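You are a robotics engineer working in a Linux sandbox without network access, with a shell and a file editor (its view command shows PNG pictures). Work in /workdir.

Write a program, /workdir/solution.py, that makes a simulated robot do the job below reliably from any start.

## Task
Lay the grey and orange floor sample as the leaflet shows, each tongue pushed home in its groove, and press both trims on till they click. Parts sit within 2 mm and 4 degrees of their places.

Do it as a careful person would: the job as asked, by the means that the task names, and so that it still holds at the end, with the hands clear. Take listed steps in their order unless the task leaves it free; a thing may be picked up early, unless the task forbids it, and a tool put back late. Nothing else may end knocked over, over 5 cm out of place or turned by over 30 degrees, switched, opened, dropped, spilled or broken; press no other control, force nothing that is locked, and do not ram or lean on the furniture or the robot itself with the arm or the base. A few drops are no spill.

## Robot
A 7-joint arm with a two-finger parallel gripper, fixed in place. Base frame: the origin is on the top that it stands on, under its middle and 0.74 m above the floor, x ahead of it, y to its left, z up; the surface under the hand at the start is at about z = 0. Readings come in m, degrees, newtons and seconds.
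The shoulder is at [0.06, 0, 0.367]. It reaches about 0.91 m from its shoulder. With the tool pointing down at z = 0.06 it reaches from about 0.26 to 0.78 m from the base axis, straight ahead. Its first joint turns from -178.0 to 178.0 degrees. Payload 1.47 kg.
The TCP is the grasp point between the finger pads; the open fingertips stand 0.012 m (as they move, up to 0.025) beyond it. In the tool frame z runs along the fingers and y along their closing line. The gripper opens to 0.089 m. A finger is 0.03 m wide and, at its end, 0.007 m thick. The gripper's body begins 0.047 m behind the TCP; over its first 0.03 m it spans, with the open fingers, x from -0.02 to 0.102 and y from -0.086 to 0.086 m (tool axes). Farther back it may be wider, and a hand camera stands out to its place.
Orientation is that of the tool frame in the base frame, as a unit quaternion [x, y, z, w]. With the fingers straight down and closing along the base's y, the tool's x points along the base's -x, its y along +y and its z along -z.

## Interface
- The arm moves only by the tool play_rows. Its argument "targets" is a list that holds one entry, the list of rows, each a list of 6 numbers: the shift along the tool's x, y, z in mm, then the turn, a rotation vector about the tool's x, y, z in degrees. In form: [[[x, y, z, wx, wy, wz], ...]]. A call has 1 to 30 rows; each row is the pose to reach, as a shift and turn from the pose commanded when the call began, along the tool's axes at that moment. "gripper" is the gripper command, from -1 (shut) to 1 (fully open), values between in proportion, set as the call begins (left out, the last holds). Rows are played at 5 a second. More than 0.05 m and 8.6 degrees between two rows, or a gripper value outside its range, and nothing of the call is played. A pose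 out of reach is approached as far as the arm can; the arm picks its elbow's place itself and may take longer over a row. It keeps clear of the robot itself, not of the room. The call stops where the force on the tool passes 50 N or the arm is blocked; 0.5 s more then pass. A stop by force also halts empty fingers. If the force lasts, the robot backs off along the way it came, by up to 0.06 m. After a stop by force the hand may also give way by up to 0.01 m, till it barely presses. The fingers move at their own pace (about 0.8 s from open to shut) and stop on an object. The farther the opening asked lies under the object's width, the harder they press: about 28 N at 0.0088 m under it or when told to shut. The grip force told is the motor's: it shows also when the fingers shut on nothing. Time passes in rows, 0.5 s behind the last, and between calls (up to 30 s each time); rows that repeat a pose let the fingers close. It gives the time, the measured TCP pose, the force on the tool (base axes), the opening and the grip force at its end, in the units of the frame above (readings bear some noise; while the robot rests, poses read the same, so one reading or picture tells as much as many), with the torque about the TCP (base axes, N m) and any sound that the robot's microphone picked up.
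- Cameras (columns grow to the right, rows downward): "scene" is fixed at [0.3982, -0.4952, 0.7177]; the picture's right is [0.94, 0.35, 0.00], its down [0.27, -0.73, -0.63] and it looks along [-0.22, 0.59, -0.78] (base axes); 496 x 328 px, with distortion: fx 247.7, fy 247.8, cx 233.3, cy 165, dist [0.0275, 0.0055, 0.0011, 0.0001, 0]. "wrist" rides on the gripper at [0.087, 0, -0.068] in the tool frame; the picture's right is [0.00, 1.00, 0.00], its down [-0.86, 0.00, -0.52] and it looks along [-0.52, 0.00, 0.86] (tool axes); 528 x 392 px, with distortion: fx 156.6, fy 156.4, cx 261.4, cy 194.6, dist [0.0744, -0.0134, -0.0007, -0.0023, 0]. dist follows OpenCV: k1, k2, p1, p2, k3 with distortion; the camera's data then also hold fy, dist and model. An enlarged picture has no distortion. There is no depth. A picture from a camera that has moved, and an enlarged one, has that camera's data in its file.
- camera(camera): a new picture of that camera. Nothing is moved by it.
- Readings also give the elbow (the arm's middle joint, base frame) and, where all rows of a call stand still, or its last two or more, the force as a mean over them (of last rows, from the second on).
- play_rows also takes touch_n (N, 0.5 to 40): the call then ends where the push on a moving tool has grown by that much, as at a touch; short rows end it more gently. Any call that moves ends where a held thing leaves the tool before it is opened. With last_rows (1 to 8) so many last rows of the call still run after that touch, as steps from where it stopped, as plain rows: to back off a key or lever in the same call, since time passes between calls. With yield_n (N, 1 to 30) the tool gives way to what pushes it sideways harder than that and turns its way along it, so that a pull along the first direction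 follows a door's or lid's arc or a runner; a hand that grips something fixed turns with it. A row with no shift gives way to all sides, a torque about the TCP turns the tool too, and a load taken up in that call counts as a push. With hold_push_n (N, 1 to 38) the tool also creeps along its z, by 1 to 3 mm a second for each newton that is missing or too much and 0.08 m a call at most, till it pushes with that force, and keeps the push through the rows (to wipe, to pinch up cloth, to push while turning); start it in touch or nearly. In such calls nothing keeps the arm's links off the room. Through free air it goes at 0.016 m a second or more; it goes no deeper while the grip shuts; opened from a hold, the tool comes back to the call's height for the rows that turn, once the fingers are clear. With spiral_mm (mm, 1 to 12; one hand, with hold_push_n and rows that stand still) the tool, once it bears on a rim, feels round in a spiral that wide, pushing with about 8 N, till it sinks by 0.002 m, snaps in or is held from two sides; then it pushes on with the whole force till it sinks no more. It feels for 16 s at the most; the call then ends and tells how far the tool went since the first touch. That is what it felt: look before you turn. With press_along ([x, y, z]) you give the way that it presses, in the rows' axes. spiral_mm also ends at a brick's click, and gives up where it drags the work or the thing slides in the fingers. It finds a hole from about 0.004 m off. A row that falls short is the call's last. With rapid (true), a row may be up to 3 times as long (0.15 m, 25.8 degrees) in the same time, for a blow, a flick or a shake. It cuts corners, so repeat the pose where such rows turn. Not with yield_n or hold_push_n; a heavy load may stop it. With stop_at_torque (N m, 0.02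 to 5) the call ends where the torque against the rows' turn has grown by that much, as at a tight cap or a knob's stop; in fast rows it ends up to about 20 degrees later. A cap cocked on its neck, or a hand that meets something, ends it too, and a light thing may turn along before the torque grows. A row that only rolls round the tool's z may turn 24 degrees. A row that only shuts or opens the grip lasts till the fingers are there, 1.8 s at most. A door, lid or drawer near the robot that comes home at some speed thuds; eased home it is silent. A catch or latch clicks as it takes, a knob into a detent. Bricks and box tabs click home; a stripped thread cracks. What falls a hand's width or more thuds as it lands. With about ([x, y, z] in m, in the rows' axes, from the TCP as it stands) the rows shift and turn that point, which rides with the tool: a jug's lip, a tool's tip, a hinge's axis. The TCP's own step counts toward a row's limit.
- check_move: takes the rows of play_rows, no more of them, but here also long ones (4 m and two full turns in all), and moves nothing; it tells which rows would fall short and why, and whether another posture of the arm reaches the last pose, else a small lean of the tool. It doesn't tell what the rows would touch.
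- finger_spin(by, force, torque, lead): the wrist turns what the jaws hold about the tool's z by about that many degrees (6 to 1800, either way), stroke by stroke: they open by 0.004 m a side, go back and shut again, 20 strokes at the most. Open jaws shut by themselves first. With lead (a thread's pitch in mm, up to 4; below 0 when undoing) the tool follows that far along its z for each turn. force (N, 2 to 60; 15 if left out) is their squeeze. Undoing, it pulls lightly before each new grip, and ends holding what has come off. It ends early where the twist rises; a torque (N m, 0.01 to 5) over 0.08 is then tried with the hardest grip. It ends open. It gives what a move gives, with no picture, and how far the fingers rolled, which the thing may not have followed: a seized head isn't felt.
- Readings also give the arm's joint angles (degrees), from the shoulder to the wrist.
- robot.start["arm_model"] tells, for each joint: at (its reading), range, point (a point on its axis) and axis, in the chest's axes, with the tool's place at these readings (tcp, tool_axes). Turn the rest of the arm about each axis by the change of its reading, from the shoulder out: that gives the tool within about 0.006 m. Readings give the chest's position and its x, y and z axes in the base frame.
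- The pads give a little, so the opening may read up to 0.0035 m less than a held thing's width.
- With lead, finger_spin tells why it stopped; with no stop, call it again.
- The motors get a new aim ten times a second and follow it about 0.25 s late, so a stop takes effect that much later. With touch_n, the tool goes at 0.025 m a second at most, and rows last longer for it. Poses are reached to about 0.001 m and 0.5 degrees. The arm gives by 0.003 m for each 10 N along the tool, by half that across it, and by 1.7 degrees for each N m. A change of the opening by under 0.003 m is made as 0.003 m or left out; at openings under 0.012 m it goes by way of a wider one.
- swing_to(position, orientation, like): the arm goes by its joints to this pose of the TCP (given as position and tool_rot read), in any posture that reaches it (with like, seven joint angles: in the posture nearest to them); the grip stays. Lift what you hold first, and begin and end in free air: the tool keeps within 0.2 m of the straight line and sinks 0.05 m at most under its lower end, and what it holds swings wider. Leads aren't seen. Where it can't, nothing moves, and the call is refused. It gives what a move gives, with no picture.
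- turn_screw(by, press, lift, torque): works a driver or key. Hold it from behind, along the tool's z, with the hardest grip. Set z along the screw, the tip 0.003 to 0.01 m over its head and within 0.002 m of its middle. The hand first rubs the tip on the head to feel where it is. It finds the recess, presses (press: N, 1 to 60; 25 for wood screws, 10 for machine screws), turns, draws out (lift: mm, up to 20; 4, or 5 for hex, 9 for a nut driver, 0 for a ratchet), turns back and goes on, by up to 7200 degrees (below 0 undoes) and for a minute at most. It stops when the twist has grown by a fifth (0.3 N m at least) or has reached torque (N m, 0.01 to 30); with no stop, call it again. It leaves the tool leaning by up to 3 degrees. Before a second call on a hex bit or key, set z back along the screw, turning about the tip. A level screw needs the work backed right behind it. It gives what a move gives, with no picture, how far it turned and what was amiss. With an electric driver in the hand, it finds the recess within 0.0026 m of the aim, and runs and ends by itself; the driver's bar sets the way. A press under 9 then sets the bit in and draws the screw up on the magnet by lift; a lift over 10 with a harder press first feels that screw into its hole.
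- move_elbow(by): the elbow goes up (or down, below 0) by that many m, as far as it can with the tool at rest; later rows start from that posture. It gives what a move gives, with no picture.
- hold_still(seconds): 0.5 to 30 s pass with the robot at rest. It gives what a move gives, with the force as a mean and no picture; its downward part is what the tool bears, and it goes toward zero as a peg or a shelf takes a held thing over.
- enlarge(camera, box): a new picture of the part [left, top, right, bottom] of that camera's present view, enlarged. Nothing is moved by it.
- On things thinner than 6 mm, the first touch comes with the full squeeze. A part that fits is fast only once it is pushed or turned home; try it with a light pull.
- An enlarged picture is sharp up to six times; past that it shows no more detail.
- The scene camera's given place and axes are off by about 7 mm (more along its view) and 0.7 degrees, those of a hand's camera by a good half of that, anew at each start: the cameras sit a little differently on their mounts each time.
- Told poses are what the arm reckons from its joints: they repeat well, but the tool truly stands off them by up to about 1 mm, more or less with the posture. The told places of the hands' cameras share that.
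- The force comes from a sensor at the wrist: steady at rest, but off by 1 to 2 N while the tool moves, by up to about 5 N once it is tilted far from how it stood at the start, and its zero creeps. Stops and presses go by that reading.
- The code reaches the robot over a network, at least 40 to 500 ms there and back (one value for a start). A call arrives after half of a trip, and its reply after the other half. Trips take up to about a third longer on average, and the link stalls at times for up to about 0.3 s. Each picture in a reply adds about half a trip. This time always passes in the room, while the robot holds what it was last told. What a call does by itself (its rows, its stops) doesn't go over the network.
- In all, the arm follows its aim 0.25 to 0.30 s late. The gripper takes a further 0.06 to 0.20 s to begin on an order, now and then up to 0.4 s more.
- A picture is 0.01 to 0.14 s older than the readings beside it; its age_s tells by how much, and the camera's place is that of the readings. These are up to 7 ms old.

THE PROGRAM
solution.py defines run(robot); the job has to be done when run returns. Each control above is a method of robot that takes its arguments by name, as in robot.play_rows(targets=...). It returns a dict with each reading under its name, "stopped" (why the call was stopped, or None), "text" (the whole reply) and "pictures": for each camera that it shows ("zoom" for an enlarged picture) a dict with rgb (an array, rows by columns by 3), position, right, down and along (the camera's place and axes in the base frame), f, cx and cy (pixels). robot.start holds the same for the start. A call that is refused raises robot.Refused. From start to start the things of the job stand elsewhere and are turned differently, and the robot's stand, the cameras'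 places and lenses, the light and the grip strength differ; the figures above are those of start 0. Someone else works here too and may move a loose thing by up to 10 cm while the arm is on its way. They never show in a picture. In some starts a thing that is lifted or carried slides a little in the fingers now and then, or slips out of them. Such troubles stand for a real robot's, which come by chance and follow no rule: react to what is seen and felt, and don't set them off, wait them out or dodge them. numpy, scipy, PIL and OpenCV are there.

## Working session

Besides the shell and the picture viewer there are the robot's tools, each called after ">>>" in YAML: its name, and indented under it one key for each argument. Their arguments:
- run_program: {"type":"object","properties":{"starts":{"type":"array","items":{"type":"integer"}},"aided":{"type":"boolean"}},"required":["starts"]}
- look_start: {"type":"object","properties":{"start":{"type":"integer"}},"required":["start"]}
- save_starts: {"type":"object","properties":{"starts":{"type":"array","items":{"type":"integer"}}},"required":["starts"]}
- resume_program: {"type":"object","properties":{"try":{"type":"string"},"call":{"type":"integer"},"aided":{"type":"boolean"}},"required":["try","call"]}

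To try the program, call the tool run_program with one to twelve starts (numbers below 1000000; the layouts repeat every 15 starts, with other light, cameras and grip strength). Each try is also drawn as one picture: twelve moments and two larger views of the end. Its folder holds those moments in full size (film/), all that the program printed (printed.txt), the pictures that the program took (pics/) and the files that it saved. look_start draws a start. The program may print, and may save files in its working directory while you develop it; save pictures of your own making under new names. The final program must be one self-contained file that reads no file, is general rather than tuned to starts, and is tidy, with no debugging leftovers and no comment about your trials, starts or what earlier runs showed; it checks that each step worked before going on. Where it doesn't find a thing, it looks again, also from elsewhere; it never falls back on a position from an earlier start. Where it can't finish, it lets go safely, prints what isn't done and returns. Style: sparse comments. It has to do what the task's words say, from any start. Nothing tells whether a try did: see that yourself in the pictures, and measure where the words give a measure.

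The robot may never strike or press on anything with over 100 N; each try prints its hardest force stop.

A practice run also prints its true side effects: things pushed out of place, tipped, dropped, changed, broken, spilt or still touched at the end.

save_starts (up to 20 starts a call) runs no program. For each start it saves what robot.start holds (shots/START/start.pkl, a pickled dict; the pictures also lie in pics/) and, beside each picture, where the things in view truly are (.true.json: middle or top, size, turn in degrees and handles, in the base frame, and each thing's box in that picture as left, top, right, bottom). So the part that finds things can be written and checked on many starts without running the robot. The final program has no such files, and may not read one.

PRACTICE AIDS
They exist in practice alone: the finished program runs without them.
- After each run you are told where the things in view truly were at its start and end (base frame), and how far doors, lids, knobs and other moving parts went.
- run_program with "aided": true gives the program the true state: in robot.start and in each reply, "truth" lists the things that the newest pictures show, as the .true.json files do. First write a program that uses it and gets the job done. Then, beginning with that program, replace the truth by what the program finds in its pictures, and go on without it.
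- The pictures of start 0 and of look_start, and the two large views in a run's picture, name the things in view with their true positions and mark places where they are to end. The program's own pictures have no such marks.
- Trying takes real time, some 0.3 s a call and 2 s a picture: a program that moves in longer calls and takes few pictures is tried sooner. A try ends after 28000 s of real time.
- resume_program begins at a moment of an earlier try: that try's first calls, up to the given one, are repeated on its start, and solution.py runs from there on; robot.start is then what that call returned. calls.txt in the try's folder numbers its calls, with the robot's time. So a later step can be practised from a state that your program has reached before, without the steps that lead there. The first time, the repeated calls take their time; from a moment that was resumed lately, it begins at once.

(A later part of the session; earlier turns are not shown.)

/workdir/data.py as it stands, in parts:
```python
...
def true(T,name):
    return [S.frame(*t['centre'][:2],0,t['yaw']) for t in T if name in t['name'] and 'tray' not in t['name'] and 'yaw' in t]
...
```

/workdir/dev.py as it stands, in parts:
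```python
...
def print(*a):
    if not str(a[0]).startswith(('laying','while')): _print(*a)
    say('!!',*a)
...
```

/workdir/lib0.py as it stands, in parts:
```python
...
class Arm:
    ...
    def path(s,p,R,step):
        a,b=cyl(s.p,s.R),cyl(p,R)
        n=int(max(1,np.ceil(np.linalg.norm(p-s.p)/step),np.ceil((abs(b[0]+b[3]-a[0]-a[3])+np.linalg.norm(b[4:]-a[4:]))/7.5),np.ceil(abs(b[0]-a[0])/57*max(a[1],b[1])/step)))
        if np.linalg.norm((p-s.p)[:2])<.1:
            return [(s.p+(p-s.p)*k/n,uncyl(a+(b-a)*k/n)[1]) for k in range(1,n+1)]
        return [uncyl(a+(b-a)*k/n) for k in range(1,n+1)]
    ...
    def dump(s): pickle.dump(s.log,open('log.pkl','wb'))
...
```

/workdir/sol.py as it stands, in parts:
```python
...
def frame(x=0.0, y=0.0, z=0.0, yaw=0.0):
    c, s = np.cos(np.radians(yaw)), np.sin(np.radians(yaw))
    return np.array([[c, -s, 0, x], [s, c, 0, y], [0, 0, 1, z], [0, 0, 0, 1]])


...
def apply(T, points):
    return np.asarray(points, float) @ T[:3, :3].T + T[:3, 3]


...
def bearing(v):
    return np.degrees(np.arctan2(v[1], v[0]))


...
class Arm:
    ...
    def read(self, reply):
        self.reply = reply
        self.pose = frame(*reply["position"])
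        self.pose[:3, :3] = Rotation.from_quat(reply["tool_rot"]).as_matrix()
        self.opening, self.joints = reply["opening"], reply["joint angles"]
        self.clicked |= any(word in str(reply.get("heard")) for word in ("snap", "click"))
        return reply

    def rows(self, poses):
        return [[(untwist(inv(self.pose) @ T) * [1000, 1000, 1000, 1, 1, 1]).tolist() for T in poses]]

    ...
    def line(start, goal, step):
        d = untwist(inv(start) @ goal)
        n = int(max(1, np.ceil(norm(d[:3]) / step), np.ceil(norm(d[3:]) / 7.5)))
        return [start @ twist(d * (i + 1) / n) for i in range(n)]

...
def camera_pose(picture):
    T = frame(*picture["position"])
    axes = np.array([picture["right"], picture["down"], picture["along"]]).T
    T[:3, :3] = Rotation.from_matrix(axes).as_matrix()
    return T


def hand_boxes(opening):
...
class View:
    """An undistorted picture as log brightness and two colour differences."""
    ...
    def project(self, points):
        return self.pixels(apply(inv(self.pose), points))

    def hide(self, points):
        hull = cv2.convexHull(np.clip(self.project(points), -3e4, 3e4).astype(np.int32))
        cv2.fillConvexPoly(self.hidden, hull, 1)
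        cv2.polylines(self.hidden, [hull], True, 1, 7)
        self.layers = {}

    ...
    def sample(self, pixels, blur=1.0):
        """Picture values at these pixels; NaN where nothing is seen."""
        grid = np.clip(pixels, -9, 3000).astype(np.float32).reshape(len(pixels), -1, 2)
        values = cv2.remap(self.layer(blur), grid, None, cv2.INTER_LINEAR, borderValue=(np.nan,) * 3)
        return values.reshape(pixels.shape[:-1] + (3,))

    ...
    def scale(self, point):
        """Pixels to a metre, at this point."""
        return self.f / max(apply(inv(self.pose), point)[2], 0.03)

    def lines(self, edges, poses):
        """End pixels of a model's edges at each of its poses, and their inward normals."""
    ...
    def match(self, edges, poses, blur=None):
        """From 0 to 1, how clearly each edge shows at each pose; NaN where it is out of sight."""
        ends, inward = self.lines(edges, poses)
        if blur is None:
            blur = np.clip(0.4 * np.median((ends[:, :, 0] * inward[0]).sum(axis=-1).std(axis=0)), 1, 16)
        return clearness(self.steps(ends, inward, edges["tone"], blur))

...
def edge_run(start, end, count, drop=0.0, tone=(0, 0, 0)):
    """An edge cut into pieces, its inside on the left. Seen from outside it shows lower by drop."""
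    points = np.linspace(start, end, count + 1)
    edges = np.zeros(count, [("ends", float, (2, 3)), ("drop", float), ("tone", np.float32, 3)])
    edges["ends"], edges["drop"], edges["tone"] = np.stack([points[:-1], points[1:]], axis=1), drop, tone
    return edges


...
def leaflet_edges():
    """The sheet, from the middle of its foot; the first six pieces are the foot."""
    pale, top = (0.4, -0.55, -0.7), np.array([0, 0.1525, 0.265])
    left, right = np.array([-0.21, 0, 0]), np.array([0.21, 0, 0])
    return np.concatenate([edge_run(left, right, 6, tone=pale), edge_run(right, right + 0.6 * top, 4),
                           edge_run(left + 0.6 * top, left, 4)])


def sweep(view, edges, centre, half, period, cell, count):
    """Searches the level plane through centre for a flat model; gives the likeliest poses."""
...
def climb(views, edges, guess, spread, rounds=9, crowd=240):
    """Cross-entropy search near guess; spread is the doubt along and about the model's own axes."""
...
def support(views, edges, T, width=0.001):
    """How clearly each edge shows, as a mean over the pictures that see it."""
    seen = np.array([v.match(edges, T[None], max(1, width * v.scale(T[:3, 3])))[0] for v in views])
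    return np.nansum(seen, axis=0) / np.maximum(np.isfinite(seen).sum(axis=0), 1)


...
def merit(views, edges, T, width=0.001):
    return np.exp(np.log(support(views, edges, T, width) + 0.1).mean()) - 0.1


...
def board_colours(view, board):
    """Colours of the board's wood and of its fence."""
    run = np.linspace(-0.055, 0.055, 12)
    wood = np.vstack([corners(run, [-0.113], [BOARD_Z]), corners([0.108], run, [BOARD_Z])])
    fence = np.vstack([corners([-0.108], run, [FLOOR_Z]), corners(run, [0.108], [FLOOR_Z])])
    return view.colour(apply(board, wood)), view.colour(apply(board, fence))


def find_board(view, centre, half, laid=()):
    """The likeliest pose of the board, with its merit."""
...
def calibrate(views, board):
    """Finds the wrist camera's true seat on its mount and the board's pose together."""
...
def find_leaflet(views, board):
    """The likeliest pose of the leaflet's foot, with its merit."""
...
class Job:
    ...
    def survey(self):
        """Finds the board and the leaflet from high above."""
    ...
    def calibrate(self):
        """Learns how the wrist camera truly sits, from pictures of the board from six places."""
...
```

View /workdir/v/a.png

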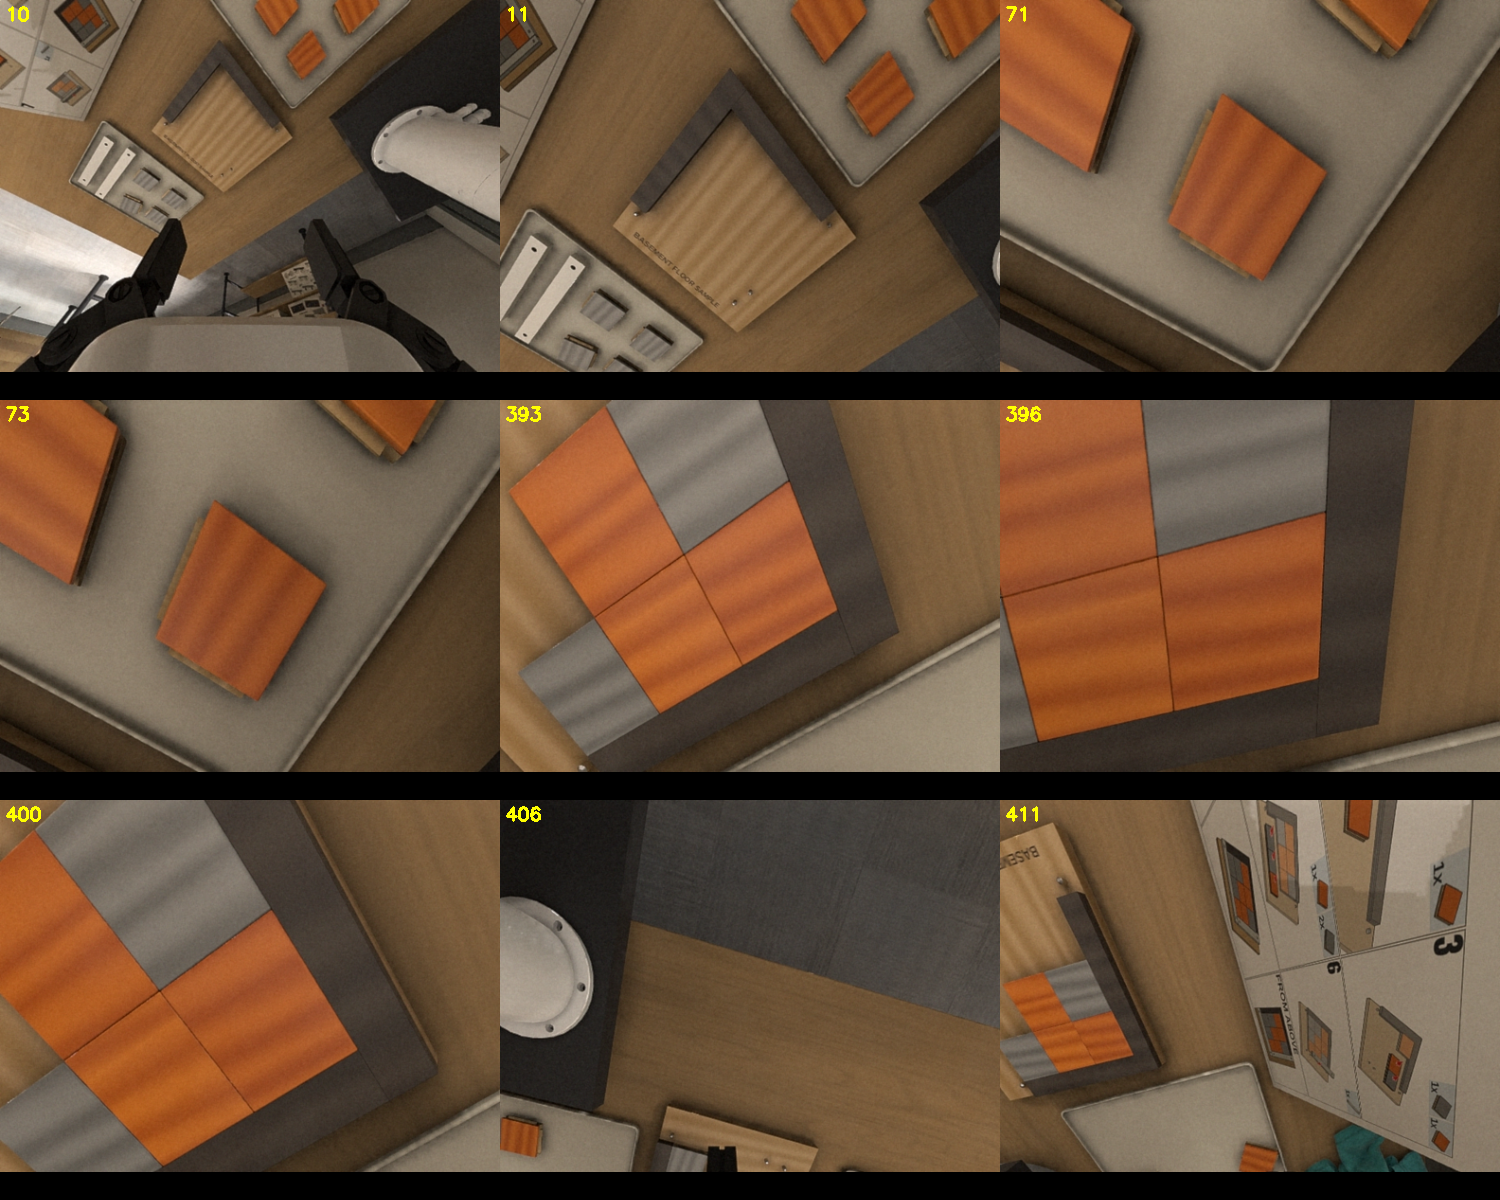

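```bash
cd /workdir && cat data.py; cat > rp.py <<'E'
import json,cv2,numpy as np,sol as S
def pic(run,n):
    d=json.load(open(f'runs/{run}/pics/{n:03d}_zoom.json')); d['rgb']=cv2.imread(f'runs/{run}/pics/{n:03d}_zoom.png')[...,::-1].copy(); return d
def eye(run):
    d=json.load(open(f'runs/{run}/pics/000_wrist.json')); C=S.camera_pose(d)
    T=np.eye(4); T[:3,:3]=np.array([[0,1,0],[-.8557,0,-.5175],[-.5175,0,.8557]]).T; T[:3,3]=.087,0,-.068; return T
def view(run,n,opening=.0888,mount=np.eye(4)):
    p=pic(run,n); v=S.View(p,mount); tool=v.told@np.linalg.inv(eye(run))
    for b in S.hand_boxes(opening): v.hide(S.apply(tool,b))
    v.rgb=p['rgb']; return v
def draw(v,edges,T,col):
    e,_=v.lines(edges,T[None])
    for a,b in e[0]: cv2.line(v.rgb,tuple(np.clip(a,-9e3,9e3).astype(int)),tuple(np.clip(b,-9e3,9e3).astype(int)),col,2)
E
cat > t50.py <<'E'
from rp import *
run='034_start104'
V=[view(run,n) for n in (10,16,21)]
val,T=S.find_board(view(run,11),np.array([.327,-.251,.02]),.12); B=S.frame(z=-T[2,3])@T; print(val,B[:2,3],S.bearing(B[:,0]))
val,L=S.find_leaflet(V,B); print(val,L[:3,3],S.bearing(L[:,0]))
e=S.leaflet_edges(); print(S.support(V,e,L,.003).round(2))
tr=S.frame(.34,-.6,0,180)@S.frame(0,-.0965); tr2=S.climb(V,e,tr,[0.025,0.005,0,0,0,1.5],7,120)
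print('true',S.merit(V,e,tr,.003),S.merit(V,e,tr2,.003),tr2[:3,3],S.support(V,e,tr2,.003).round(2))
for v in V:
    for T in S.sweep(v,e[:6],B[:3,3],.42,360,.007,12): print(np.round(T[:2,3],2),round(S.bearing(T[:,0])),end='; ')
    print(); draw(v,e,L,(255,0,0)); draw(v,e,tr2,(0,255,0))
cv2.imwrite('v/a.png',np.hstack([cv2.resize(v.rgb,(600,445)) for v in V])[...,::-1])
E
python t50.py
```

```text
import pickle,glob,numpy as np,cv2
from vis import save
def runs(pat='01[12]'):
    out={}
    for f in sorted(glob.glob(f'runs/{pat}_start*/log.pkl')):
        out[int(f.split('start')[1].split('/')[0])]=pickle.load(open(f,'rb'))
    return out
def tagged(L,t): return [l for l in L if l['tag']==t]
import sol as S
np.set_printoptions(precision=2,suppress=True,linewidth=200)
def mk(l,mount=np.eye(4)):
    v=S.View(l['pic'],mount if l['cam']=='wrist' else np.eye(4))
    if l['cam']=='wrist':
        for b in S.hand_boxes(l['opening']): v.hide(S.apply(l['tool'],b))
    return v
def true(T,name):
    return [S.frame(*t['centre'][:2],0,t['yaw']) for t in T if name in t['name'] and 'tray' not in t['name'] and 'yaw' in t]
def err(A,B):
    d=S.untwist(np.linalg.inv(A)@B); return d*[1000,1000,1000,1,1,1]
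def draw(l,v,edges,T,col=(0,255,0),im=None,k=1):
    im=cv2.resize(l['pic']['rgb'],None,fx=k,fy=k,interpolation=cv2.INTER_CUBIC) if im is None else im
    for e in (v.project(S.apply(T,edges['ends']))+.5)*k-.5:
        cv2.line(im,*[tuple(int(x) for x in np.clip(p*16,-1e6,1e6)) for p in e],col,1,cv2.LINE_AA,4)
    return im
0.6063706547186645 [ 0.32818697 -0.24615379] 88.12648336096828
0.38772070471471665 [ 0.06498631 -0.24554806  0.        ] 89.01094179052784
[0.7  0.68 0.59 0.61 0.04 0.18 0.17 0.51 0.75 0.62 0.16 0.49 0.29 0.5 ]
true 0.347221895314653 0.36008798298994804 [ 0.33591904 -0.50115719  0.        ] [0.35 0.37 0.41 0.48 0.58 0.59 0.69 0.7  0.   0.   0.19 0.65 0.62 0.56]
[ 0.51 -0.35] -92; [ 0.45 -0.5 ] 180; [ 0.52 -0.31] -95; [0.33 0.1 ] 0; [ 0.52 -0.4 ] -85; [ 0.42 -0.5 ] 177; [ 0.08 -0.17] 180; [0.41 0.1 ] 3; [0.4 0.1] -3; [ 0.38 -0.5 ] 180; [ 0.53 -0.49] -82; [ 0.56 -0.47] 6; 
[ 0.17 -0.41] 88; [ 0.17 -0.38] 92; [ 0.11 -0.37] -92; [ 0.12 -0.4 ] -95; [-0.   -0.58] 174; [ 0.17 -0.35] 85; [0.51 0.1 ] 0; [-0.02 -0.49] -156; [ 0.16 -0.39] 85; [ 0.11 -0.42] -98; [ 0.12 -0.3 ] -92; [ 0.16 -0.45] 85; 
[ 0.17 -0.39] 88; [ 0.52 -0.32] -92; [ 0.51 -0.38] -88; [ 0.12 -0.38] -92; [ 0.12 -0.43] -95; [ 0.34 -0.51] 180; [ 0.17 -0.42] 85; [ 0.07 -0.3 ] 88; [ 0.07 -0.24] 88; [ 0.38 -0.51] 177; [ 0.24 -0.37] 177; [ 0.52 -0.52] -88; 
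```

View /workdir/v/a.png

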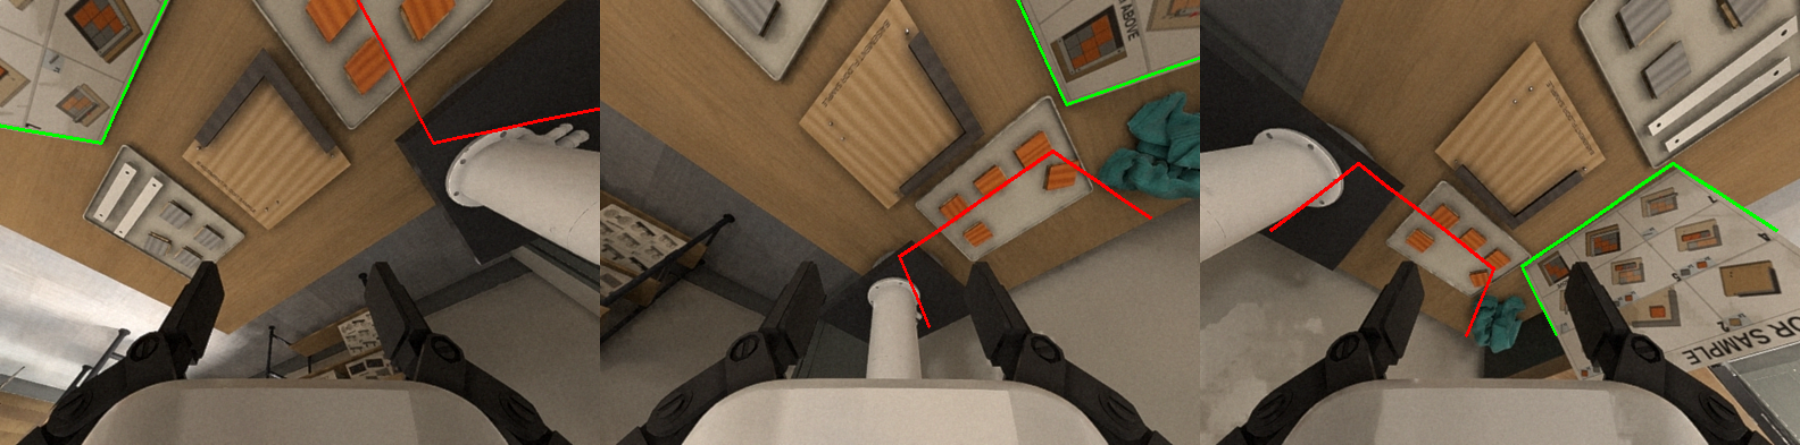

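```bash
cd /workdir && cat > t51.py <<'E'
# gather survey pictures of every start, with true board and leaflet per layout
from rp import *
import glob,pickle,os,re
truth={}
for f in glob.glob('shots/*/pics/*.true.json'):
    s=int(f.split('/')[1])%15; d=json.load(open(f))
    for t in (d if isinstance(d,list) else d['things']):
        for key in('leaflet','board'):
            if key in t['name']: truth.setdefault(s,{})[key]=(*t['centre'][:2],t['yaw'])
for f in sorted(glob.glob('runs/02[45]*/log.pkl')):
    s=int(f.split('start')[1].split('/')[0])%15
    for l in pickle.load(open(f,'rb'))[:12]:
        for t in l['truth'] or []:
            for key in('leaflet','board'):
                if key in t['name']: truth.setdefault(s,{}).setdefault(key,(*t['centre'][:2],t['yaw']))
print({s:list(v) for s,v in sorted(truth.items()) if len(v)<2},len(truth))
D={}
for d in sorted(glob.glob('runs/0[123]*_start*')):
    run=d.split('/')[1]; s=int(run.split('start')[1])
    if int(run[:3])<17 or not os.path.exists(d+'/pics/000_wrist.json'): continue
    ns=sorted(int(os.path.basename(p).split('_')[0]) for p in glob.glob(d+'/pics/*_zoom.json'))[:9]
    J=[json.load(open(f'{d}/pics/{n:03d}_zoom.json')) for n in ns]
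    if len(J)<6: continue
    f0=json.load(open(d+'/pics/000_wrist.json'))['f']
    full=[n for n,j in list(zip(ns,J))[2:] if abs(j['f']-f0)<2 and j['position'][2]>.39]
    if len(full)>=3 and J[3]['f']>f0+5: D[s]=(run,full,ns[3])
pickle.dump((truth,D),open('v/survey.pkl','wb')); print(len(D),sorted(D)); print([(r,f) for r,f,_ in D.values() if len(f)>3])
E
python t51.py
cat > t52.py <<'E'
from rp import *
import pickle,sys
from multiprocessing import Pool
truth,D=pickle.load(open('v/survey.pkl','rb'))
def one(s):
    cv2.setNumThreads(1)
    run,full,z=D[s]; t=truth[s%15]; V=[view(run,n) for n in full[:3]]
    B=S.frame(*t['board'][:2],0,t['board'][2]); L=S.frame(*t['leaflet'][:2],0,t['leaflet'][2])@S.frame(0,-.0965)
    e=S.leaflet_edges(); C=[]
    for v in V:
        for T in S.sweep(v,e[:6],B[:3,3],.42,360,.007,12):
            if S.apply(np.linalg.inv(T),B[:3,3])[1]<-.1: C.append(S.climb(V,e,T,[0.025,0.005,0,0,0,1.5],7,120))
    return s,(L,C,S.board_colours(view(run,z),B)[0])
if __name__=='__main__':
    with Pool(2) as p: R=dict(p.map(one,sorted(D)))
    pickle.dump(R,open('v/leafc.pkl','wb'))
E
time python t52.py
```

```text
{} 15
0 []
[]
real	0m0.311s
user	0m0.439s
sys	0m0.040s
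```

```bash
cd /workdir && for n in 003 004 010 011 016 021 026; do cat runs/034_start104/pics/${n}_zoom.json; echo; done; python -c "
import cv2;print(cv2.imread('runs/034_start104/pics/010_zoom.png').shape)"
```

```text
{"position": [0.3978, -0.6475, 0.7166], "right": [0.7525, 0.6586, 0.0], "down": [0.6018, -0.6876, -0.4063], "along": [-0.2676, 0.3057, -0.9138], "f": 211.4, "cx": 243.2, "cy": 163.4, "age_s": 0.106}
{"position": [-0.0034, -0.4631, 0.4073], "right": [0.0014, 1.0, 0.0009], "down": [0.8557, -0.0016, 0.5175], "along": [0.5175, 0.0001, -0.8557], "f": 168.6, "cx": 257.3, "cy": 194.6, "age_s": 0.135}
{"position": [0.2248, -0.2788, 0.4086], "right": [-0.7178, 0.6962, -0.0011], "down": [0.595, 0.6143, 0.5184], "along": [0.3616, 0.3715, -0.8551], "f": 168.6, "cx": 257.3, "cy": 194.6, "age_s": 0.112}
{"position": [0.2247, -0.2788, 0.4086], "right": [-0.7178, 0.6963, -0.0011], "down": [0.595, 0.6142, 0.5184], "along": [0.3616, 0.3715, -0.8551], "f": 291.4, "cx": 287.2, "cy": 336.2, "age_s": 0.122}
{"position": [0.3466, -0.2774, 0.4085], "right": [-0.6973, -0.7167, -0.0015], "down": [-0.614, 0.5963, 0.517], "along": [-0.3697, 0.3614, -0.856], "f": 168.6, "cx": 257.3, "cy": 194.6, "age_s": 0.136}
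{"position": [0.3462, -0.1557, 0.4084], "right": [0.7171, -0.6971, -0.0011], "down": [-0.5962, -0.6142, 0.5171], "along": [-0.361, -0.3701, -0.856], "f": 168.6, "cx": 257.3, "cy": 194.6, "age_s": 0.108}
{"position": [0.3004, -0.1484, 0.1897], "right": [0.4979, -0.8672, -0.0007], "down": [-0.742, -0.4265, 0.5173], "along": [-0.4489, -0.257, -0.8558], "f": 239.2, "cx": 150.1, "cy": 279.8, "age_s": 0.109}
(393, 528, 3)
```

```bash
cd /workdir && cat runs/034_start104/pics/000_wrist.json; echo; sed -i "s|f0=json.load(open(d+'/pics/000_wrist.json'))\['f'\]|f0=J[1]['f']|; s|not os.path.exists(d+'/pics/000_wrist.json')|not os.path.exists(d+'/pics')|" t51.py && python t51.py; ls runs | head -50 | tr '\n' ' '; ls runs/032_start70 runs/024_start31
```

```text
{"position": [-0.0041, -0.4627, 0.3337], "right": [0.0013, 1.0, 0.0012], "down": [0.8555, -0.0018, 0.5178], "along": [0.5178, 0.0003, -0.8555], "f": 156.6, "cx": 261.4, "cy": 194.6, "fy": 156.4, "dist": [0.0744, -0.0134, -0.0007, -0.0023, 0], "model": "radial", "age_s": 0.106}
{} 15
87 [0, 1, 2, 4, 6, 7, 8, 9, 10, 11, 12, 13, 14, 31, 32, 33, 34, 35, 36, 37, 38, 39, 40, 41, 42, 43, 44, 45, 46, 47, 48, 49, 50, 51, 52, 53, 54, 55, 56, 57, 58, 59, 60, 61, 62, 63, 64, 65, 66, 67, 68, 69, 70, 71, 72, 73, 74, 75, 76, 77, 78, 79, 80, 81, 82, 83, 84, 85, 86, 87, 88, 89, 90, 91, 92, 93, 94, 95, 96, 97, 98, 99, 100, 101, 102, 103, 104]
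[('020_start10', [8, 14, 18, 23]), ('024_start40', [9, 15, 20, 25]), ('025_start52', [8, 13, 17, 22]), ('032_start70', [7, 13, 18, 23]), ('033_start85', [9, 15, 19, 24]), ('034_start100', [8, 14, 18, 23])]
002_start3 003_start3 004_start0 005_start0 007_start0 008_start0 009_start0 010_start0 011_start16 011_start18 012_start15 012_start17 012_start19 012_start24 012_start25 012_start27 012_start29 012_start7 012_start8 013_start5 014_start5 015_start0 015_start1 015_start2 015_start3 016_start0 017_start0 018_start0 018_start1 018_start2 019_start2 020_start10 020_start4 020_start6 020_start7 020_start8 020_start9 021_start11 021_start12 021_start13 021_start14 021_start2 021_start8 022_start31 022_start38 022_start42 022_start44 022_start46 022_start53 022_start57 runs/032_start70:
calls.txt
film
film.png
log.pkl
log.txt
pics
printed.txt
reads.pkl
solution.pyls: cannot access 'runs/024_start31': No such file or directory
```

```bash
cd /workdir && time python t52.py && cat > t53.py <<'E'
from rp import *
import pickle
np.set_printoptions(precision=2,suppress=True,linewidth=200)
truth,D=pickle.load(open('v/survey.pkl','rb')); R=pickle.load(open('v/leafc.pkl','rb'))
e=S.leaflet_edges(); rows=[]
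for s,(L,C,wood) in R.items():
    run,full,z=D[s]; V=[view(run,n) for n in full[:3]]
    for T in C:
        d=np.linalg.inv(L)@T; ok=abs(d[0,3])<.025 and abs(d[1,3])<.012 and abs(S.bearing(d[:,0]))<3
        near=abs(d[1,3])<.03 and abs(S.bearing(d[:,0]))<8
        seen=np.array([v.match(e,T[None],max(1,.003*v.scale(T[:3,3])))[0] for v in V])
        xs=np.linspace(-.2,.2,21); top=np.array([0,.1525,.265])
        sheet=np.array([[x,0,0]+f*top for f in(.03,.1,.2,.3,.4,.5) for x in xs]).reshape(6,21,3)
        front=np.array([[x,-y,0] for y in(.008,.014) for x in xs]).reshape(2,21,3)
        sm=lambda P:np.array([v.sample(v.project(S.apply(T,P)),1.5) for v in V])-wood
        rows.append(dict(s=s,ok=ok,near=near,d=d,T=T,seen=seen,sheet=sm(sheet),front=sm(front),old=S.merit(V,e,T,.003)))
pickle.dump(rows,open('v/leafr.pkl','wb'))
out=[]
for s in R:
    t=[r['old'] for r in rows if r['s']==s and r['ok']]; f=[r['old'] for r in rows if r['s']==s and not r['near']]; n=[r['old'] for r in rows if r['s']==s and r['near'] and not r['ok']]
    out.append((max(t,default=0)-max(f,default=0),s,max(t,default=0),max(f,default=0),max(n,default=0)))
print(np.array(sorted(out))[:14])
E
python t53.py
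```

```text
[[ -0.04  70.     0.29   0.33   0.26]
 [ -0.03 104.     0.36   0.39   0.2 ]
 [ -0.    83.     0.38   0.38   0.18]
 [  0.01 100.     0.35   0.34   0.23]
 [  0.02  85.     0.29   0.27   0.19]
 [  0.03  94.     0.37   0.34   0.22]
 [  0.04  10.     0.36   0.32   0.24]
 [  0.05  40.     0.36   0.31   0.23]
 [  0.05  14.     0.39   0.33   0.17]
 [  0.06  76.     0.47   0.41   0.26]
 [  0.06   8.     0.46   0.4    0.25]
 [  0.08  55.     0.39   0.32   0.3 ]
 [  0.08  52.     0.42   0.34   0.21]
 [  0.09  88.     0.43   0.34   0.  ]]
real	1m3.467s
user	2m4.130s
sys	0m1.415s
```

```bash
cd /workdir && cat > t54.py <<'E'
import pickle,numpy as np,warnings
warnings.simplefilter('ignore')
np.set_printoptions(precision=2,suppress=True,linewidth=200)
rows=pickle.load(open('v/leafr.pkl','rb'))
T=[r for r in rows if r['ok']]; F=[r for r in rows if not r['near']]
q=(0,2,10,50,90,98,100)
for name in('sheet','front'):
    m=np.array([np.nanmedian(r[name].reshape(-1,3),axis=0) for r in T]); print(name); print(np.nanpercentile(m,q,axis=0).T)
def feats(r):
    seen=r['seen']; n=np.isfinite(seen).sum(0); sup=np.where(n>0,np.nansum(seen,0)/np.maximum(n,1),np.nan)
    neutral=np.exp(np.log(np.nan_to_num(sup,nan=.2)+.1).mean())-.1
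    sh=r['sheet'].reshape(-1,3); sh=sh[np.isfinite(sh[:,0])]
    med=np.median(sh,0) if len(sh) else np.full(3,9.)
    pale=np.mean((sh[:,1]<-.15)&(sh[:,2]<-.15)&(sh[:,0]>-.6)) if len(sh) else 0
    alike=np.mean((np.linalg.norm(sh[:,1:]-med[1:],axis=1)<.12)&(abs(sh[:,0]-med[0])<.35)) if len(sh) else 0
    fr=r['front'].reshape(-1,3); fr=fr[np.isfinite(fr[:,0])]
    wood=np.mean(np.linalg.norm(fr[:,1:],axis=1)<.2) if len(fr) else 0
    return [r['old'],neutral,pale,alike,wood]
for r in rows: r['f']=feats(r)
ss=sorted({r['s'] for r in rows})
bt=np.array([max((r for r in T if r['s']==s),key=lambda r:r['old'])['f'] for s in ss])
print('true old neutral pale alike wood'); print(np.percentile(bt,q,axis=0).T)
print('false'); print(np.percentile([r['f'] for r in F if r['f'][1]>.28],q,axis=0).T)
for name,fn in dict(old=lambda f:f[0],neutral=lambda f:f[1],pale=lambda f:f[1]*f[2],oldpale=lambda f:f[0]*f[2],palewood=lambda f:f[1]*f[2]*f[4],oldpalewood=lambda f:f[0]*f[2]*f[4]).items():
    t=np.array([max(fn(r['f']) for r in T if r['s']==s) for s in ss]); f=np.array([max([fn(r['f']) for r in F if r['s']==s],default=0) for s in ss])
    n=np.array([max([fn(r['f']) for r in rows if r['s']==s and r['near'] and not r['ok']],default=0) for s in ss])
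    print(name,'true min',np.sort(t)[:3],'false max',np.sort(f)[-3:],'ratio',np.sort(f/t)[-3:],'near ratio',np.sort(n/t)[-3:])
E
python t54.py
```

```text
sheet
[[-0.12 -0.08  0.02  0.32  0.49  0.6   0.63]
 [-0.28 -0.28 -0.26 -0.23 -0.2  -0.18 -0.18]
 [-0.32 -0.32 -0.3  -0.27 -0.22 -0.21 -0.18]]
front
[[-0.75 -0.74 -0.63 -0.41 -0.25 -0.18 -0.13]
 [-0.13 -0.03 -0.02 -0.    0.02  0.04  0.05]
 [-0.19 -0.07 -0.06 -0.03  0.    0.02  0.04]]
true old neutral pale alike wood
[[0.29 0.33 0.39 0.58 0.72 0.75 0.77]
 [0.39 0.41 0.47 0.6  0.72 0.75 0.77]
 [0.64 0.66 0.69 0.79 0.84 0.86 0.87]
 [0.48 0.51 0.62 0.71 0.76 0.78 0.79]
 [0.64 0.8  0.9  0.97 1.   1.   1.  ]]
false
[[0.1  0.14 0.2  0.3  0.4  0.43 0.48]
 [0.28 0.28 0.29 0.33 0.41 0.43 0.48]
 [0.23 0.38 0.48 0.61 0.79 0.89 0.99]
 [0.   0.04 0.16 0.55 0.71 0.84 0.99]
 [0.02 0.14 0.28 0.83 0.93 1.   1.  ]]
old true min [0.29 0.29 0.35] false max [0.44 0.45 0.48] ratio [1.01 1.08 1.15] near ratio [0.9  0.94 0.97]
neutral true min [0.39 0.41 0.42] false max [0.44 0.45 0.48] ratio [0.9  0.92 1.01] near ratio [0.94 0.97 0.98]
pale true min [0.27 0.28 0.29] false max [0.31 0.31 0.33] ratio [0.86 0.87 0.94] near ratio [0.9  0.98 1.07]
oldpale true min [0.21 0.24 0.25] false max [0.3  0.31 0.31] ratio [1.11 1.16 1.28] near ratio [0.9  0.97 0.98]
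palewood true min [0.23 0.24 0.25] false max [0.26 0.27 0.28] ratio [0.78 0.87 0.96] near ratio [0.78 0.92 0.92]
oldpalewood true min [0.2  0.22 0.23] false max [0.25 0.25 0.25] ratio [0.94 0.98 1.07] near ratio [0.83 0.92 0.92]
```

```bash
cd /workdir && cat > t55.py <<'E'
import pickle,numpy as np,warnings
warnings.simplefilter('ignore')
np.set_printoptions(precision=2,suppress=True,linewidth=200)
rows=pickle.load(open('v/leafr.pkl','rb'))
T=[r for r in rows if r['ok']]; F=[r for r in rows if not r['near']]; N=[r for r in rows if r['near'] and not r['ok']]
ss=sorted({r['s'] for r in rows})
g=lambda x:np.exp(np.log(np.asarray(x)+.1).mean())-.1
def allseen(r): s=r['seen']; return g(s[np.isfinite(s)])
def prior(r,k=3): s=r['seen']; return g(np.r_[s[np.isfinite(s)],[.1]*k])
def piece(r,nan=.2):
    s=np.exp(np.nanmean(np.log(r['seen']+.1),0))-.1
    return g(np.nan_to_num(s,nan=nan))
def piecemin(r,nan=.2): return g(np.nan_to_num(np.nanmin(r['seen'],0),nan=nan))
def parts(r):
    s=r['seen']; out=[]
    for a in(s[:,:6],s[:,6:]): out.append(g(np.r_[a[np.isfinite(a)],.15]))
    return np.sqrt(out[0]*out[1])
def low(r): s=r['seen']; return np.percentile(s[np.isfinite(s)],25)
def printed(r):
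    sh=r['sheet'].reshape(-1,3); sh=sh[np.isfinite(sh[:,0])]
    return np.mean((sh[:,1]<-.12)&(sh[:,2]<-.12)&(sh[:,0]>-.6)) if len(sh) else 0
def agree(r):
    sh=r['sheet']; d=np.array([np.linalg.norm(sh[i]-sh[j],axis=-1) for i,j in((0,1),(0,2),(1,2))]); d=d[np.isfinite(d)]
    return np.mean(d<.25) if len(d)>10 else .5
for name,fn in dict(allseen=allseen,prior=prior,piece=piece,piece3=lambda r:piece(r,.3),piecemin=piecemin,parts=parts,low=low,agree=agree,pa=lambda r:piece(r)*agree(r),pp=lambda r:prior(r)*printed(r)).items():
    t,f,n=(np.array([max([fn(r) for r in G if r['s']==s],default=0) for s in ss]) for G in (T,F,N))
    print(name,'true min',np.sort(t)[:4],'false max',np.sort(f)[-4:],'ratio',np.sort(f/t)[-4:],'near ratio',np.sort(n/t)[-3:],[ss[i] for i in np.argsort(f/t)[-4:]])
E
python t55.py
```

```text
allseen true min [0.29 0.32 0.35 0.36] false max [0.5  0.51 0.53 0.56] ratio [1.26 1.33 1.44 1.57] near ratio [0.92 0.96 1.32] [83, 85, 88, 98]
prior true min [0.26 0.29 0.31 0.32] false max [0.41 0.41 0.43 0.43] ratio [1.17 1.18 1.25 1.38] near ratio [0.9  0.97 1.28] [68, 85, 88, 98]
piece true min [0.33 0.34 0.35 0.36] false max [0.43 0.43 0.44 0.47] ratio [0.99 1.   1.14 1.17] near ratio [0.91 0.98 1.14] [104, 85, 83, 98]
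piece3 true min [0.33 0.34 0.36 0.37] false max [0.43 0.44 0.44 0.47] ratio [1.08 1.08 1.13 1.2 ] near ratio [0.94 0.98 1.17] [85, 88, 83, 98]
piecemin true min [0.13 0.13 0.2  0.2 ] false max [0.37 0.37 0.4  0.42] ratio [1.43 1.6  2.21 2.28] near ratio [1.21 1.64 2.03] [14, 83, 88, 98]
parts true min [0.27 0.3  0.33 0.35] false max [0.45 0.45 0.46 0.47] ratio [1.14 1.2  1.34 1.42] near ratio [0.93 0.94 1.31] [68, 85, 88, 98]
low true min [0.01 0.21 0.24 0.24] false max [0.48 0.49 0.57 0.6 ] ratio [ 1.71  1.78  1.88 33.84] near ratio [ 0.78  1.08 16.77] [68, 88, 14, 98]
agree true min [0.45 0.61 0.64 0.65] false max [0.96 0.98 1.   1.  ] ratio [1.28 1.31 1.35 1.58] near ratio [1.13 1.17 1.61] [41, 85, 14, 98]
pa true min [0.15 0.2  0.25 0.25] false max [0.31 0.32 0.32 0.33] ratio [1.15 1.17 1.31 1.47] near ratio [0.9  0.98 1.78] [83, 88, 85, 98]
pp true min [0.19 0.21 0.24 0.25] false max [0.32 0.32 0.32 0.33] ratio [1.04 1.09 1.13 1.22] near ratio [0.87 0.94 1.37] [52, 88, 14, 98]
```

```bash
cd /workdir && cat > t56.py <<'E'
from rp import *
import pickle,sys
np.set_printoptions(precision=2,suppress=True,linewidth=200)
truth,D=pickle.load(open('v/survey.pkl','rb')); rows=pickle.load(open('v/leafr.pkl','rb')); e=S.leaflet_edges(); ims=[]
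for s in map(int,sys.argv[1:]):
    run,full,z=D[s]; V=[view(run,n) for n in full[:3]]
    t=max((r for r in rows if r['s']==s and r['ok']),key=lambda r:r['old']); f=max((r for r in rows if r['s']==s and not r['near']),key=lambda r:r['old'])
    print(s); print(t['seen']); print(f['seen'])
    for v in V: draw(v,e,f['T'],(255,0,0)); draw(v,e,t['T'],(0,255,0))
    ims.append(np.hstack([cv2.resize(v.rgb,(500,370)) for v in V]))
cv2.imwrite('v/a.png',np.vstack(ims)[...,::-1])
E
python t56.py 98 85 70
```

```text
98
[[0.07 0.   0.   0.    nan  nan  nan  nan  nan  nan  nan 0.01 0.01 0.09]
 [ nan  nan  nan 0.   0.   0.   0.58 0.81 0.82 0.84  nan  nan  nan  nan]
 [0.76 0.74 0.73 0.73 0.71 0.69 0.63 0.64  nan  nan 0.69 0.78 0.78 0.79]]
[[ nan  nan  nan 0.17 0.26 0.06 0.11 0.54 0.52 0.22  nan  nan  nan  nan]
 [0.59 0.46 0.69 0.7  0.68 0.66 0.35 0.59 0.29 0.24  nan 0.56 0.36 0.12]
 [0.64 0.43 0.56 0.68 0.7  0.72 0.02 0.72 0.59 0.63  nan  nan  nan 0.33]]
85
[[0.48 0.55 0.61 0.65 0.68  nan  nan  nan  nan  nan 0.43 0.16 0.32 0.18]
 [ nan  nan 0.34 0.52 0.64 0.67 0.63  nan  nan  nan  nan  nan  nan  nan]
 [0.6  0.49 0.37 0.3  0.16 0.   0.61  nan  nan  nan  nan 0.59 0.66 0.62]]
[[0.   0.   0.   0.   0.07 0.   0.35 0.56 0.19 0.4   nan 0.29 0.48 0.11]
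 [0.68 0.7  0.71 0.7   nan  nan  nan  nan  nan  nan 0.02 0.08 0.52 0.35]
 [0.74 0.74 0.73 0.72 0.35 0.14 0.01 0.24  nan  nan  nan  nan  nan  nan]]
70
[[0.72 0.7  0.7  0.71 0.7  0.7   nan  nan  nan  nan  nan  nan 0.71 0.73]
 [0.74 0.73 0.73 0.73 0.73 0.73 0.78  nan  nan  nan  nan  nan  nan  nan]
 [0.75 0.73 0.72 0.72 0.71 0.7  0.69  nan  nan  nan  nan  nan  nan  nan]]
[[0.74 0.73 0.69 0.69 0.26 0.   0.4  0.56 0.14 0.14  nan 0.38 0.35 0.29]
 [0.71 0.71 0.72 0.72  nan  nan  nan  nan  nan  nan 0.14 0.14 0.31 0.39]
 [0.78 0.77 0.73 0.68 0.16 0.15 0.4   nan  nan  nan  nan  nan  nan  nan]]
```

View /workdir/v/a.png

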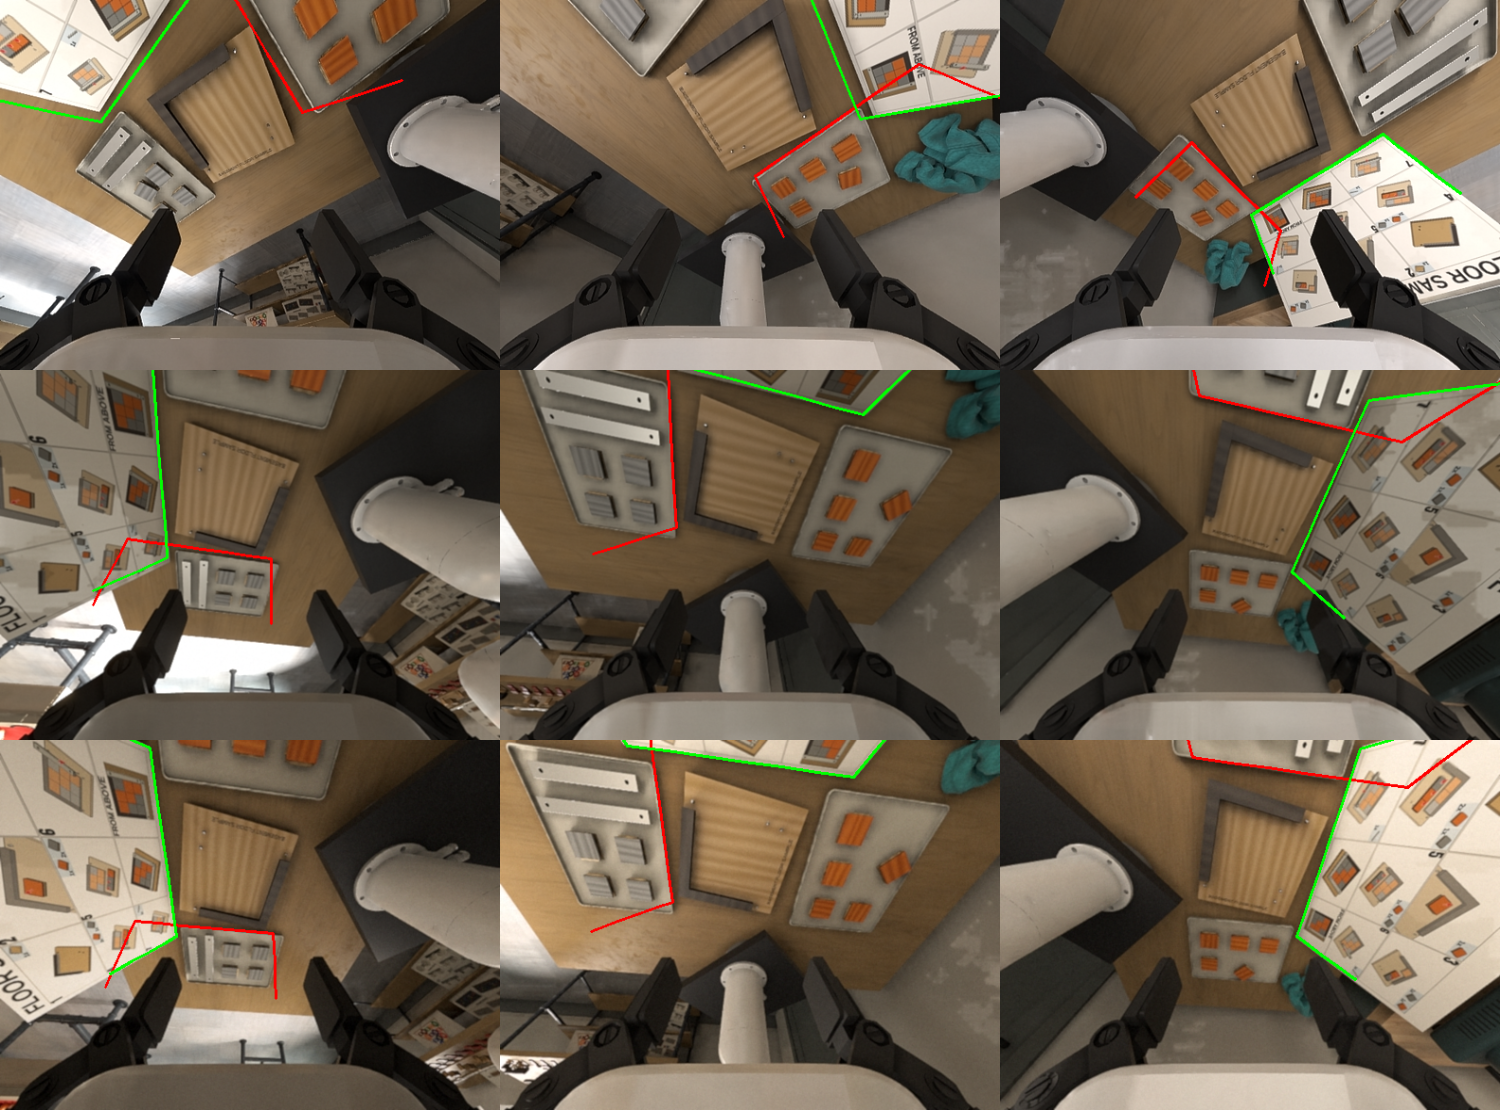

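```bash
cd /workdir && cat > t57.py <<'E'
from rp import *
import pickle,sys
from multiprocessing import Pool
truth,D=pickle.load(open('v/survey.pkl','rb'))
top=np.array([0,.1525,.265]); left,right=np.array([-.21,0,0]),np.array([.21,0,0])
E=np.concatenate([S.edge_run(left,right,6,tone=(0.4,-0.55,-0.7)),S.edge_run(right,right+top,4),S.edge_run(right+top,left+top,4),S.edge_run(left+top,left,4)])
def one(s):
    cv2.setNumThreads(1)
    run,full,z=D[s]; t=truth[s%15]; V=[view(run,n) for n in full[:3]]
    L=S.frame(*t['leaflet'][:2],0,t['leaflet'][2])@S.frame(0,-.0965)
    vz=view(run,z); val,T=S.find_board(vz,np.r_[t['board'][:2],.02],.12); B=S.frame(z=-T[2,3])@T
    wood=S.board_colours(vz,T)[0]
    mount,B=S.calibrate(V,B)
    for v in V: v.pose=v.told@mount
    e=S.leaflet_edges(); rows=[]
    for v in V:
        for T in S.sweep(v,e[:6],B[:3,3],.42,360,.007,12):
            if S.apply(np.linalg.inv(T),B[:3,3])[1]<-.1:
                T=S.climb(V,e,T,[0.025,0.005,0,0,0,1.5],7,120)
                d=np.linalg.inv(L)@T; ok=abs(d[0,3])<.025 and abs(d[1,3])<.012 and abs(S.bearing(d[:,0]))<3
                near=abs(d[1,3])<.03 and abs(S.bearing(d[:,0]))<8
                m=lambda e:np.array([v.match(e,T[None],max(1,.003*v.scale(T[:3,3])))[0] for v in V])
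                xs=np.linspace(-.2,.2,41)
                sheet=np.array([[x,0,0]+f*top for f in np.linspace(.03,.97,30) for x in xs]).reshape(30,41,3)
                front=np.array([[x,-y,0] for y in(.008,.014) for x in xs]).reshape(2,41,3)
                sm=lambda P,b:np.array([v.sample(v.project(S.apply(T,P)),b) for v in V])-wood
                rows.append(dict(s=s,ok=ok,near=near,d=d,T=T,seen=m(e),full=m(E),sheet=sm(sheet,3),front=sm(front,1.5),old=S.merit(V,e,T,.003),mount=mount))
    return rows
if __name__=='__main__':
    with Pool(2) as p: R=sum(p.map(one,sorted(D)),[])
    pickle.dump(R,open('v/leafr.pkl','wb'))
E
time python t57.py; cat > t58.py <<'E'
exec(open('t55.py').read().split('for name,fn')[0])
def corr(r):
    sh=r['sheet'][...,0].reshape(3,-1); num=0;den=0
    for i,j in((0,1),(0,2),(1,2)):
        k=np.isfinite(sh[i]+sh[j])
        if k.sum()>30: num+=k.sum()*np.corrcoef(sh[i,k],sh[j,k])[0,1]; den+=k.sum()
    return num/max(den,1)
def corr2(r):
    sh=np.diff(r['sheet'],axis=2).reshape(3,-1); num=0;a=0;b=0
    for i,j in((0,1),(0,2),(1,2)):
        k=np.isfinite(sh[i]+sh[j]); num+=sh[i,k]@sh[j,k]; a+=sh[i,k]@sh[i,k]; b+=sh[j,k]@sh[j,k]
    return num/np.sqrt(a*b+1e-6)
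def neutral(r,key='seen',nan=.2): return g(np.nan_to_num(np.nanmean(r[key],0),nan=nan))
def fullall(r): s=r['full']; return g(np.r_[s[np.isfinite(s)],[.1]*3])
def front(r):
    fr=r['front'].reshape(-1,3); fr=fr[np.isfinite(fr[:,0])]
    return np.mean(np.linalg.norm(fr[:,1:],axis=1)<.2) if len(fr) else 0
for name,fn in dict(old=lambda r:r['old'],neutral=neutral,nfull=lambda r:neutral(r,'full'),prior=prior,fullall=fullall,piece=piece,printed=printed,corr=corr,corr2=corr2,nc=lambda r:neutral(r)*corr2(r),fc=lambda r:neutral(r,'full')*corr2(r),fpf=lambda r:neutral(r,'full')*printed(r)*front(r)).items():
    t,f,n=(np.array([max([fn(r) for r in G if r['s']==s],default=0) for s in ss]) for G in (T,F,N))
    print(name,'true min',np.sort(t)[:4],'false max',np.sort(f)[-4:],'ratio',np.sort(f/t)[-4:],'near ratio',np.sort(n/t)[-3:],[ss[i] for i in np.argsort(f/t)[-4:]])
b=[max((r for r in T if r['s']==s),key=neutral) for s in ss]
print(np.percentile([[r['d'][0,3]*1e3,r['d'][1,3]*1e3] for r in b],(0,10,50,90,100),axis=0).T)
print(np.nanpercentile([np.nanmean(r['full'],0) for r in b],(10,50),axis=0)); print(np.mean([np.isfinite(r['full']).any(0) for r in b],0))
E
python t58.py
```

```text
old true min [0.29 0.37 0.37 0.4 ] false max [0.45 0.46 0.46 0.48] ratio [0.88 0.89 0.91 1.14] near ratio [0.74 0.76 0.91] [10, 100, 104, 70]
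neutral true min [0.47 0.49 0.5  0.51] false max [0.45 0.46 0.46 0.48] ratio [0.74 0.75 0.76 0.78] near ratio [0.7  0.7  0.75] [8, 70, 104, 44]
nfull true min [0.35 0.36 0.37 0.37] false max [0.35 0.35 0.36 0.37] ratio [0.89 0.9  0.9  0.92] near ratio [0.8  0.8  0.82] [104, 12, 14, 44]
prior true min [0.47 0.51 0.51 0.51] false max [0.42 0.43 0.43 0.44] ratio [0.79 0.8  0.81 0.89] near ratio [0.69 0.69 0.69] [8, 85, 14, 44]
fullall true min [0.45 0.49 0.49 0.49] false max [0.44 0.45 0.45 0.45] ratio [0.82 0.84 0.86 0.9 ] near ratio [0.75 0.79 0.8 ] [38, 14, 85, 44]
piece true min [0.47 0.49 0.5  0.5 ] false max [0.44 0.46 0.46 0.47] ratio [0.73 0.74 0.74 0.76] near ratio [0.69 0.7  0.74] [12, 70, 104, 44]
printed true min [0.73 0.73 0.75 0.75] false max [0.98 0.98 0.98 0.99] ratio [1.21 1.22 1.24 1.26] near ratio [0.92 0.95 0.95] [33, 84, 54, 39]
corr true min [0.88 0.9  0.91 0.91] false max [0.96 0.97 0.97 0.97] ratio [1.02 1.02 1.02 1.08] near ratio [1.07 1.09 1.11] [0, 59, 60, 90]
corr2 true min [0.82 0.86 0.87 0.87] false max [0.86 0.87 0.88 0.9 ] ratio [0.96 0.97 0.98 0.98] near ratio [1.06 1.07 1.1 ] [75, 89, 90, 46]
nc true min [0.41 0.43 0.45 0.45] false max [0.25 0.25 0.26 0.26] ratio [0.46 0.46 0.47 0.48] near ratio [0.69 0.7  0.75] [8, 59, 70, 44]
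fc true min [0.31 0.32 0.33 0.33] false max [0.22 0.23 0.23 0.24] ratio [0.6  0.6  0.61 0.63] near ratio [0.79 0.8  0.8 ] [75, 8, 59, 61]
fpf true min [0.26 0.28 0.29 0.29] false max [0.22 0.25 0.25 0.26] ratio [0.69 0.71 0.73 0.79] near ratio [0.73 0.73 0.74] [44, 48, 63, 33]
[[-2.73 -1.71 -0.31  1.58  4.69]
 [-1.62 -0.43  0.94  2.26  5.63]]
[[0.64 0.64 0.65 0.64 0.64 0.63 0.63 0.67  nan  nan  nan  nan  nan  nan 0.1  0.21 0.52 0.59]
 [0.72 0.71 0.7  0.69 0.7  0.71 0.74 0.75  nan  nan  nan  nan  nan  nan 0.44 0.6  0.69 0.73]]
[1.   1.   1.   1.   1.   1.   0.98 0.86 0.   0.   0.   0.   0.   0.   0.14 0.89 0.99 1.  ]
real	1m42.603s
user	3m20.085s
sys	0m1.495s
```

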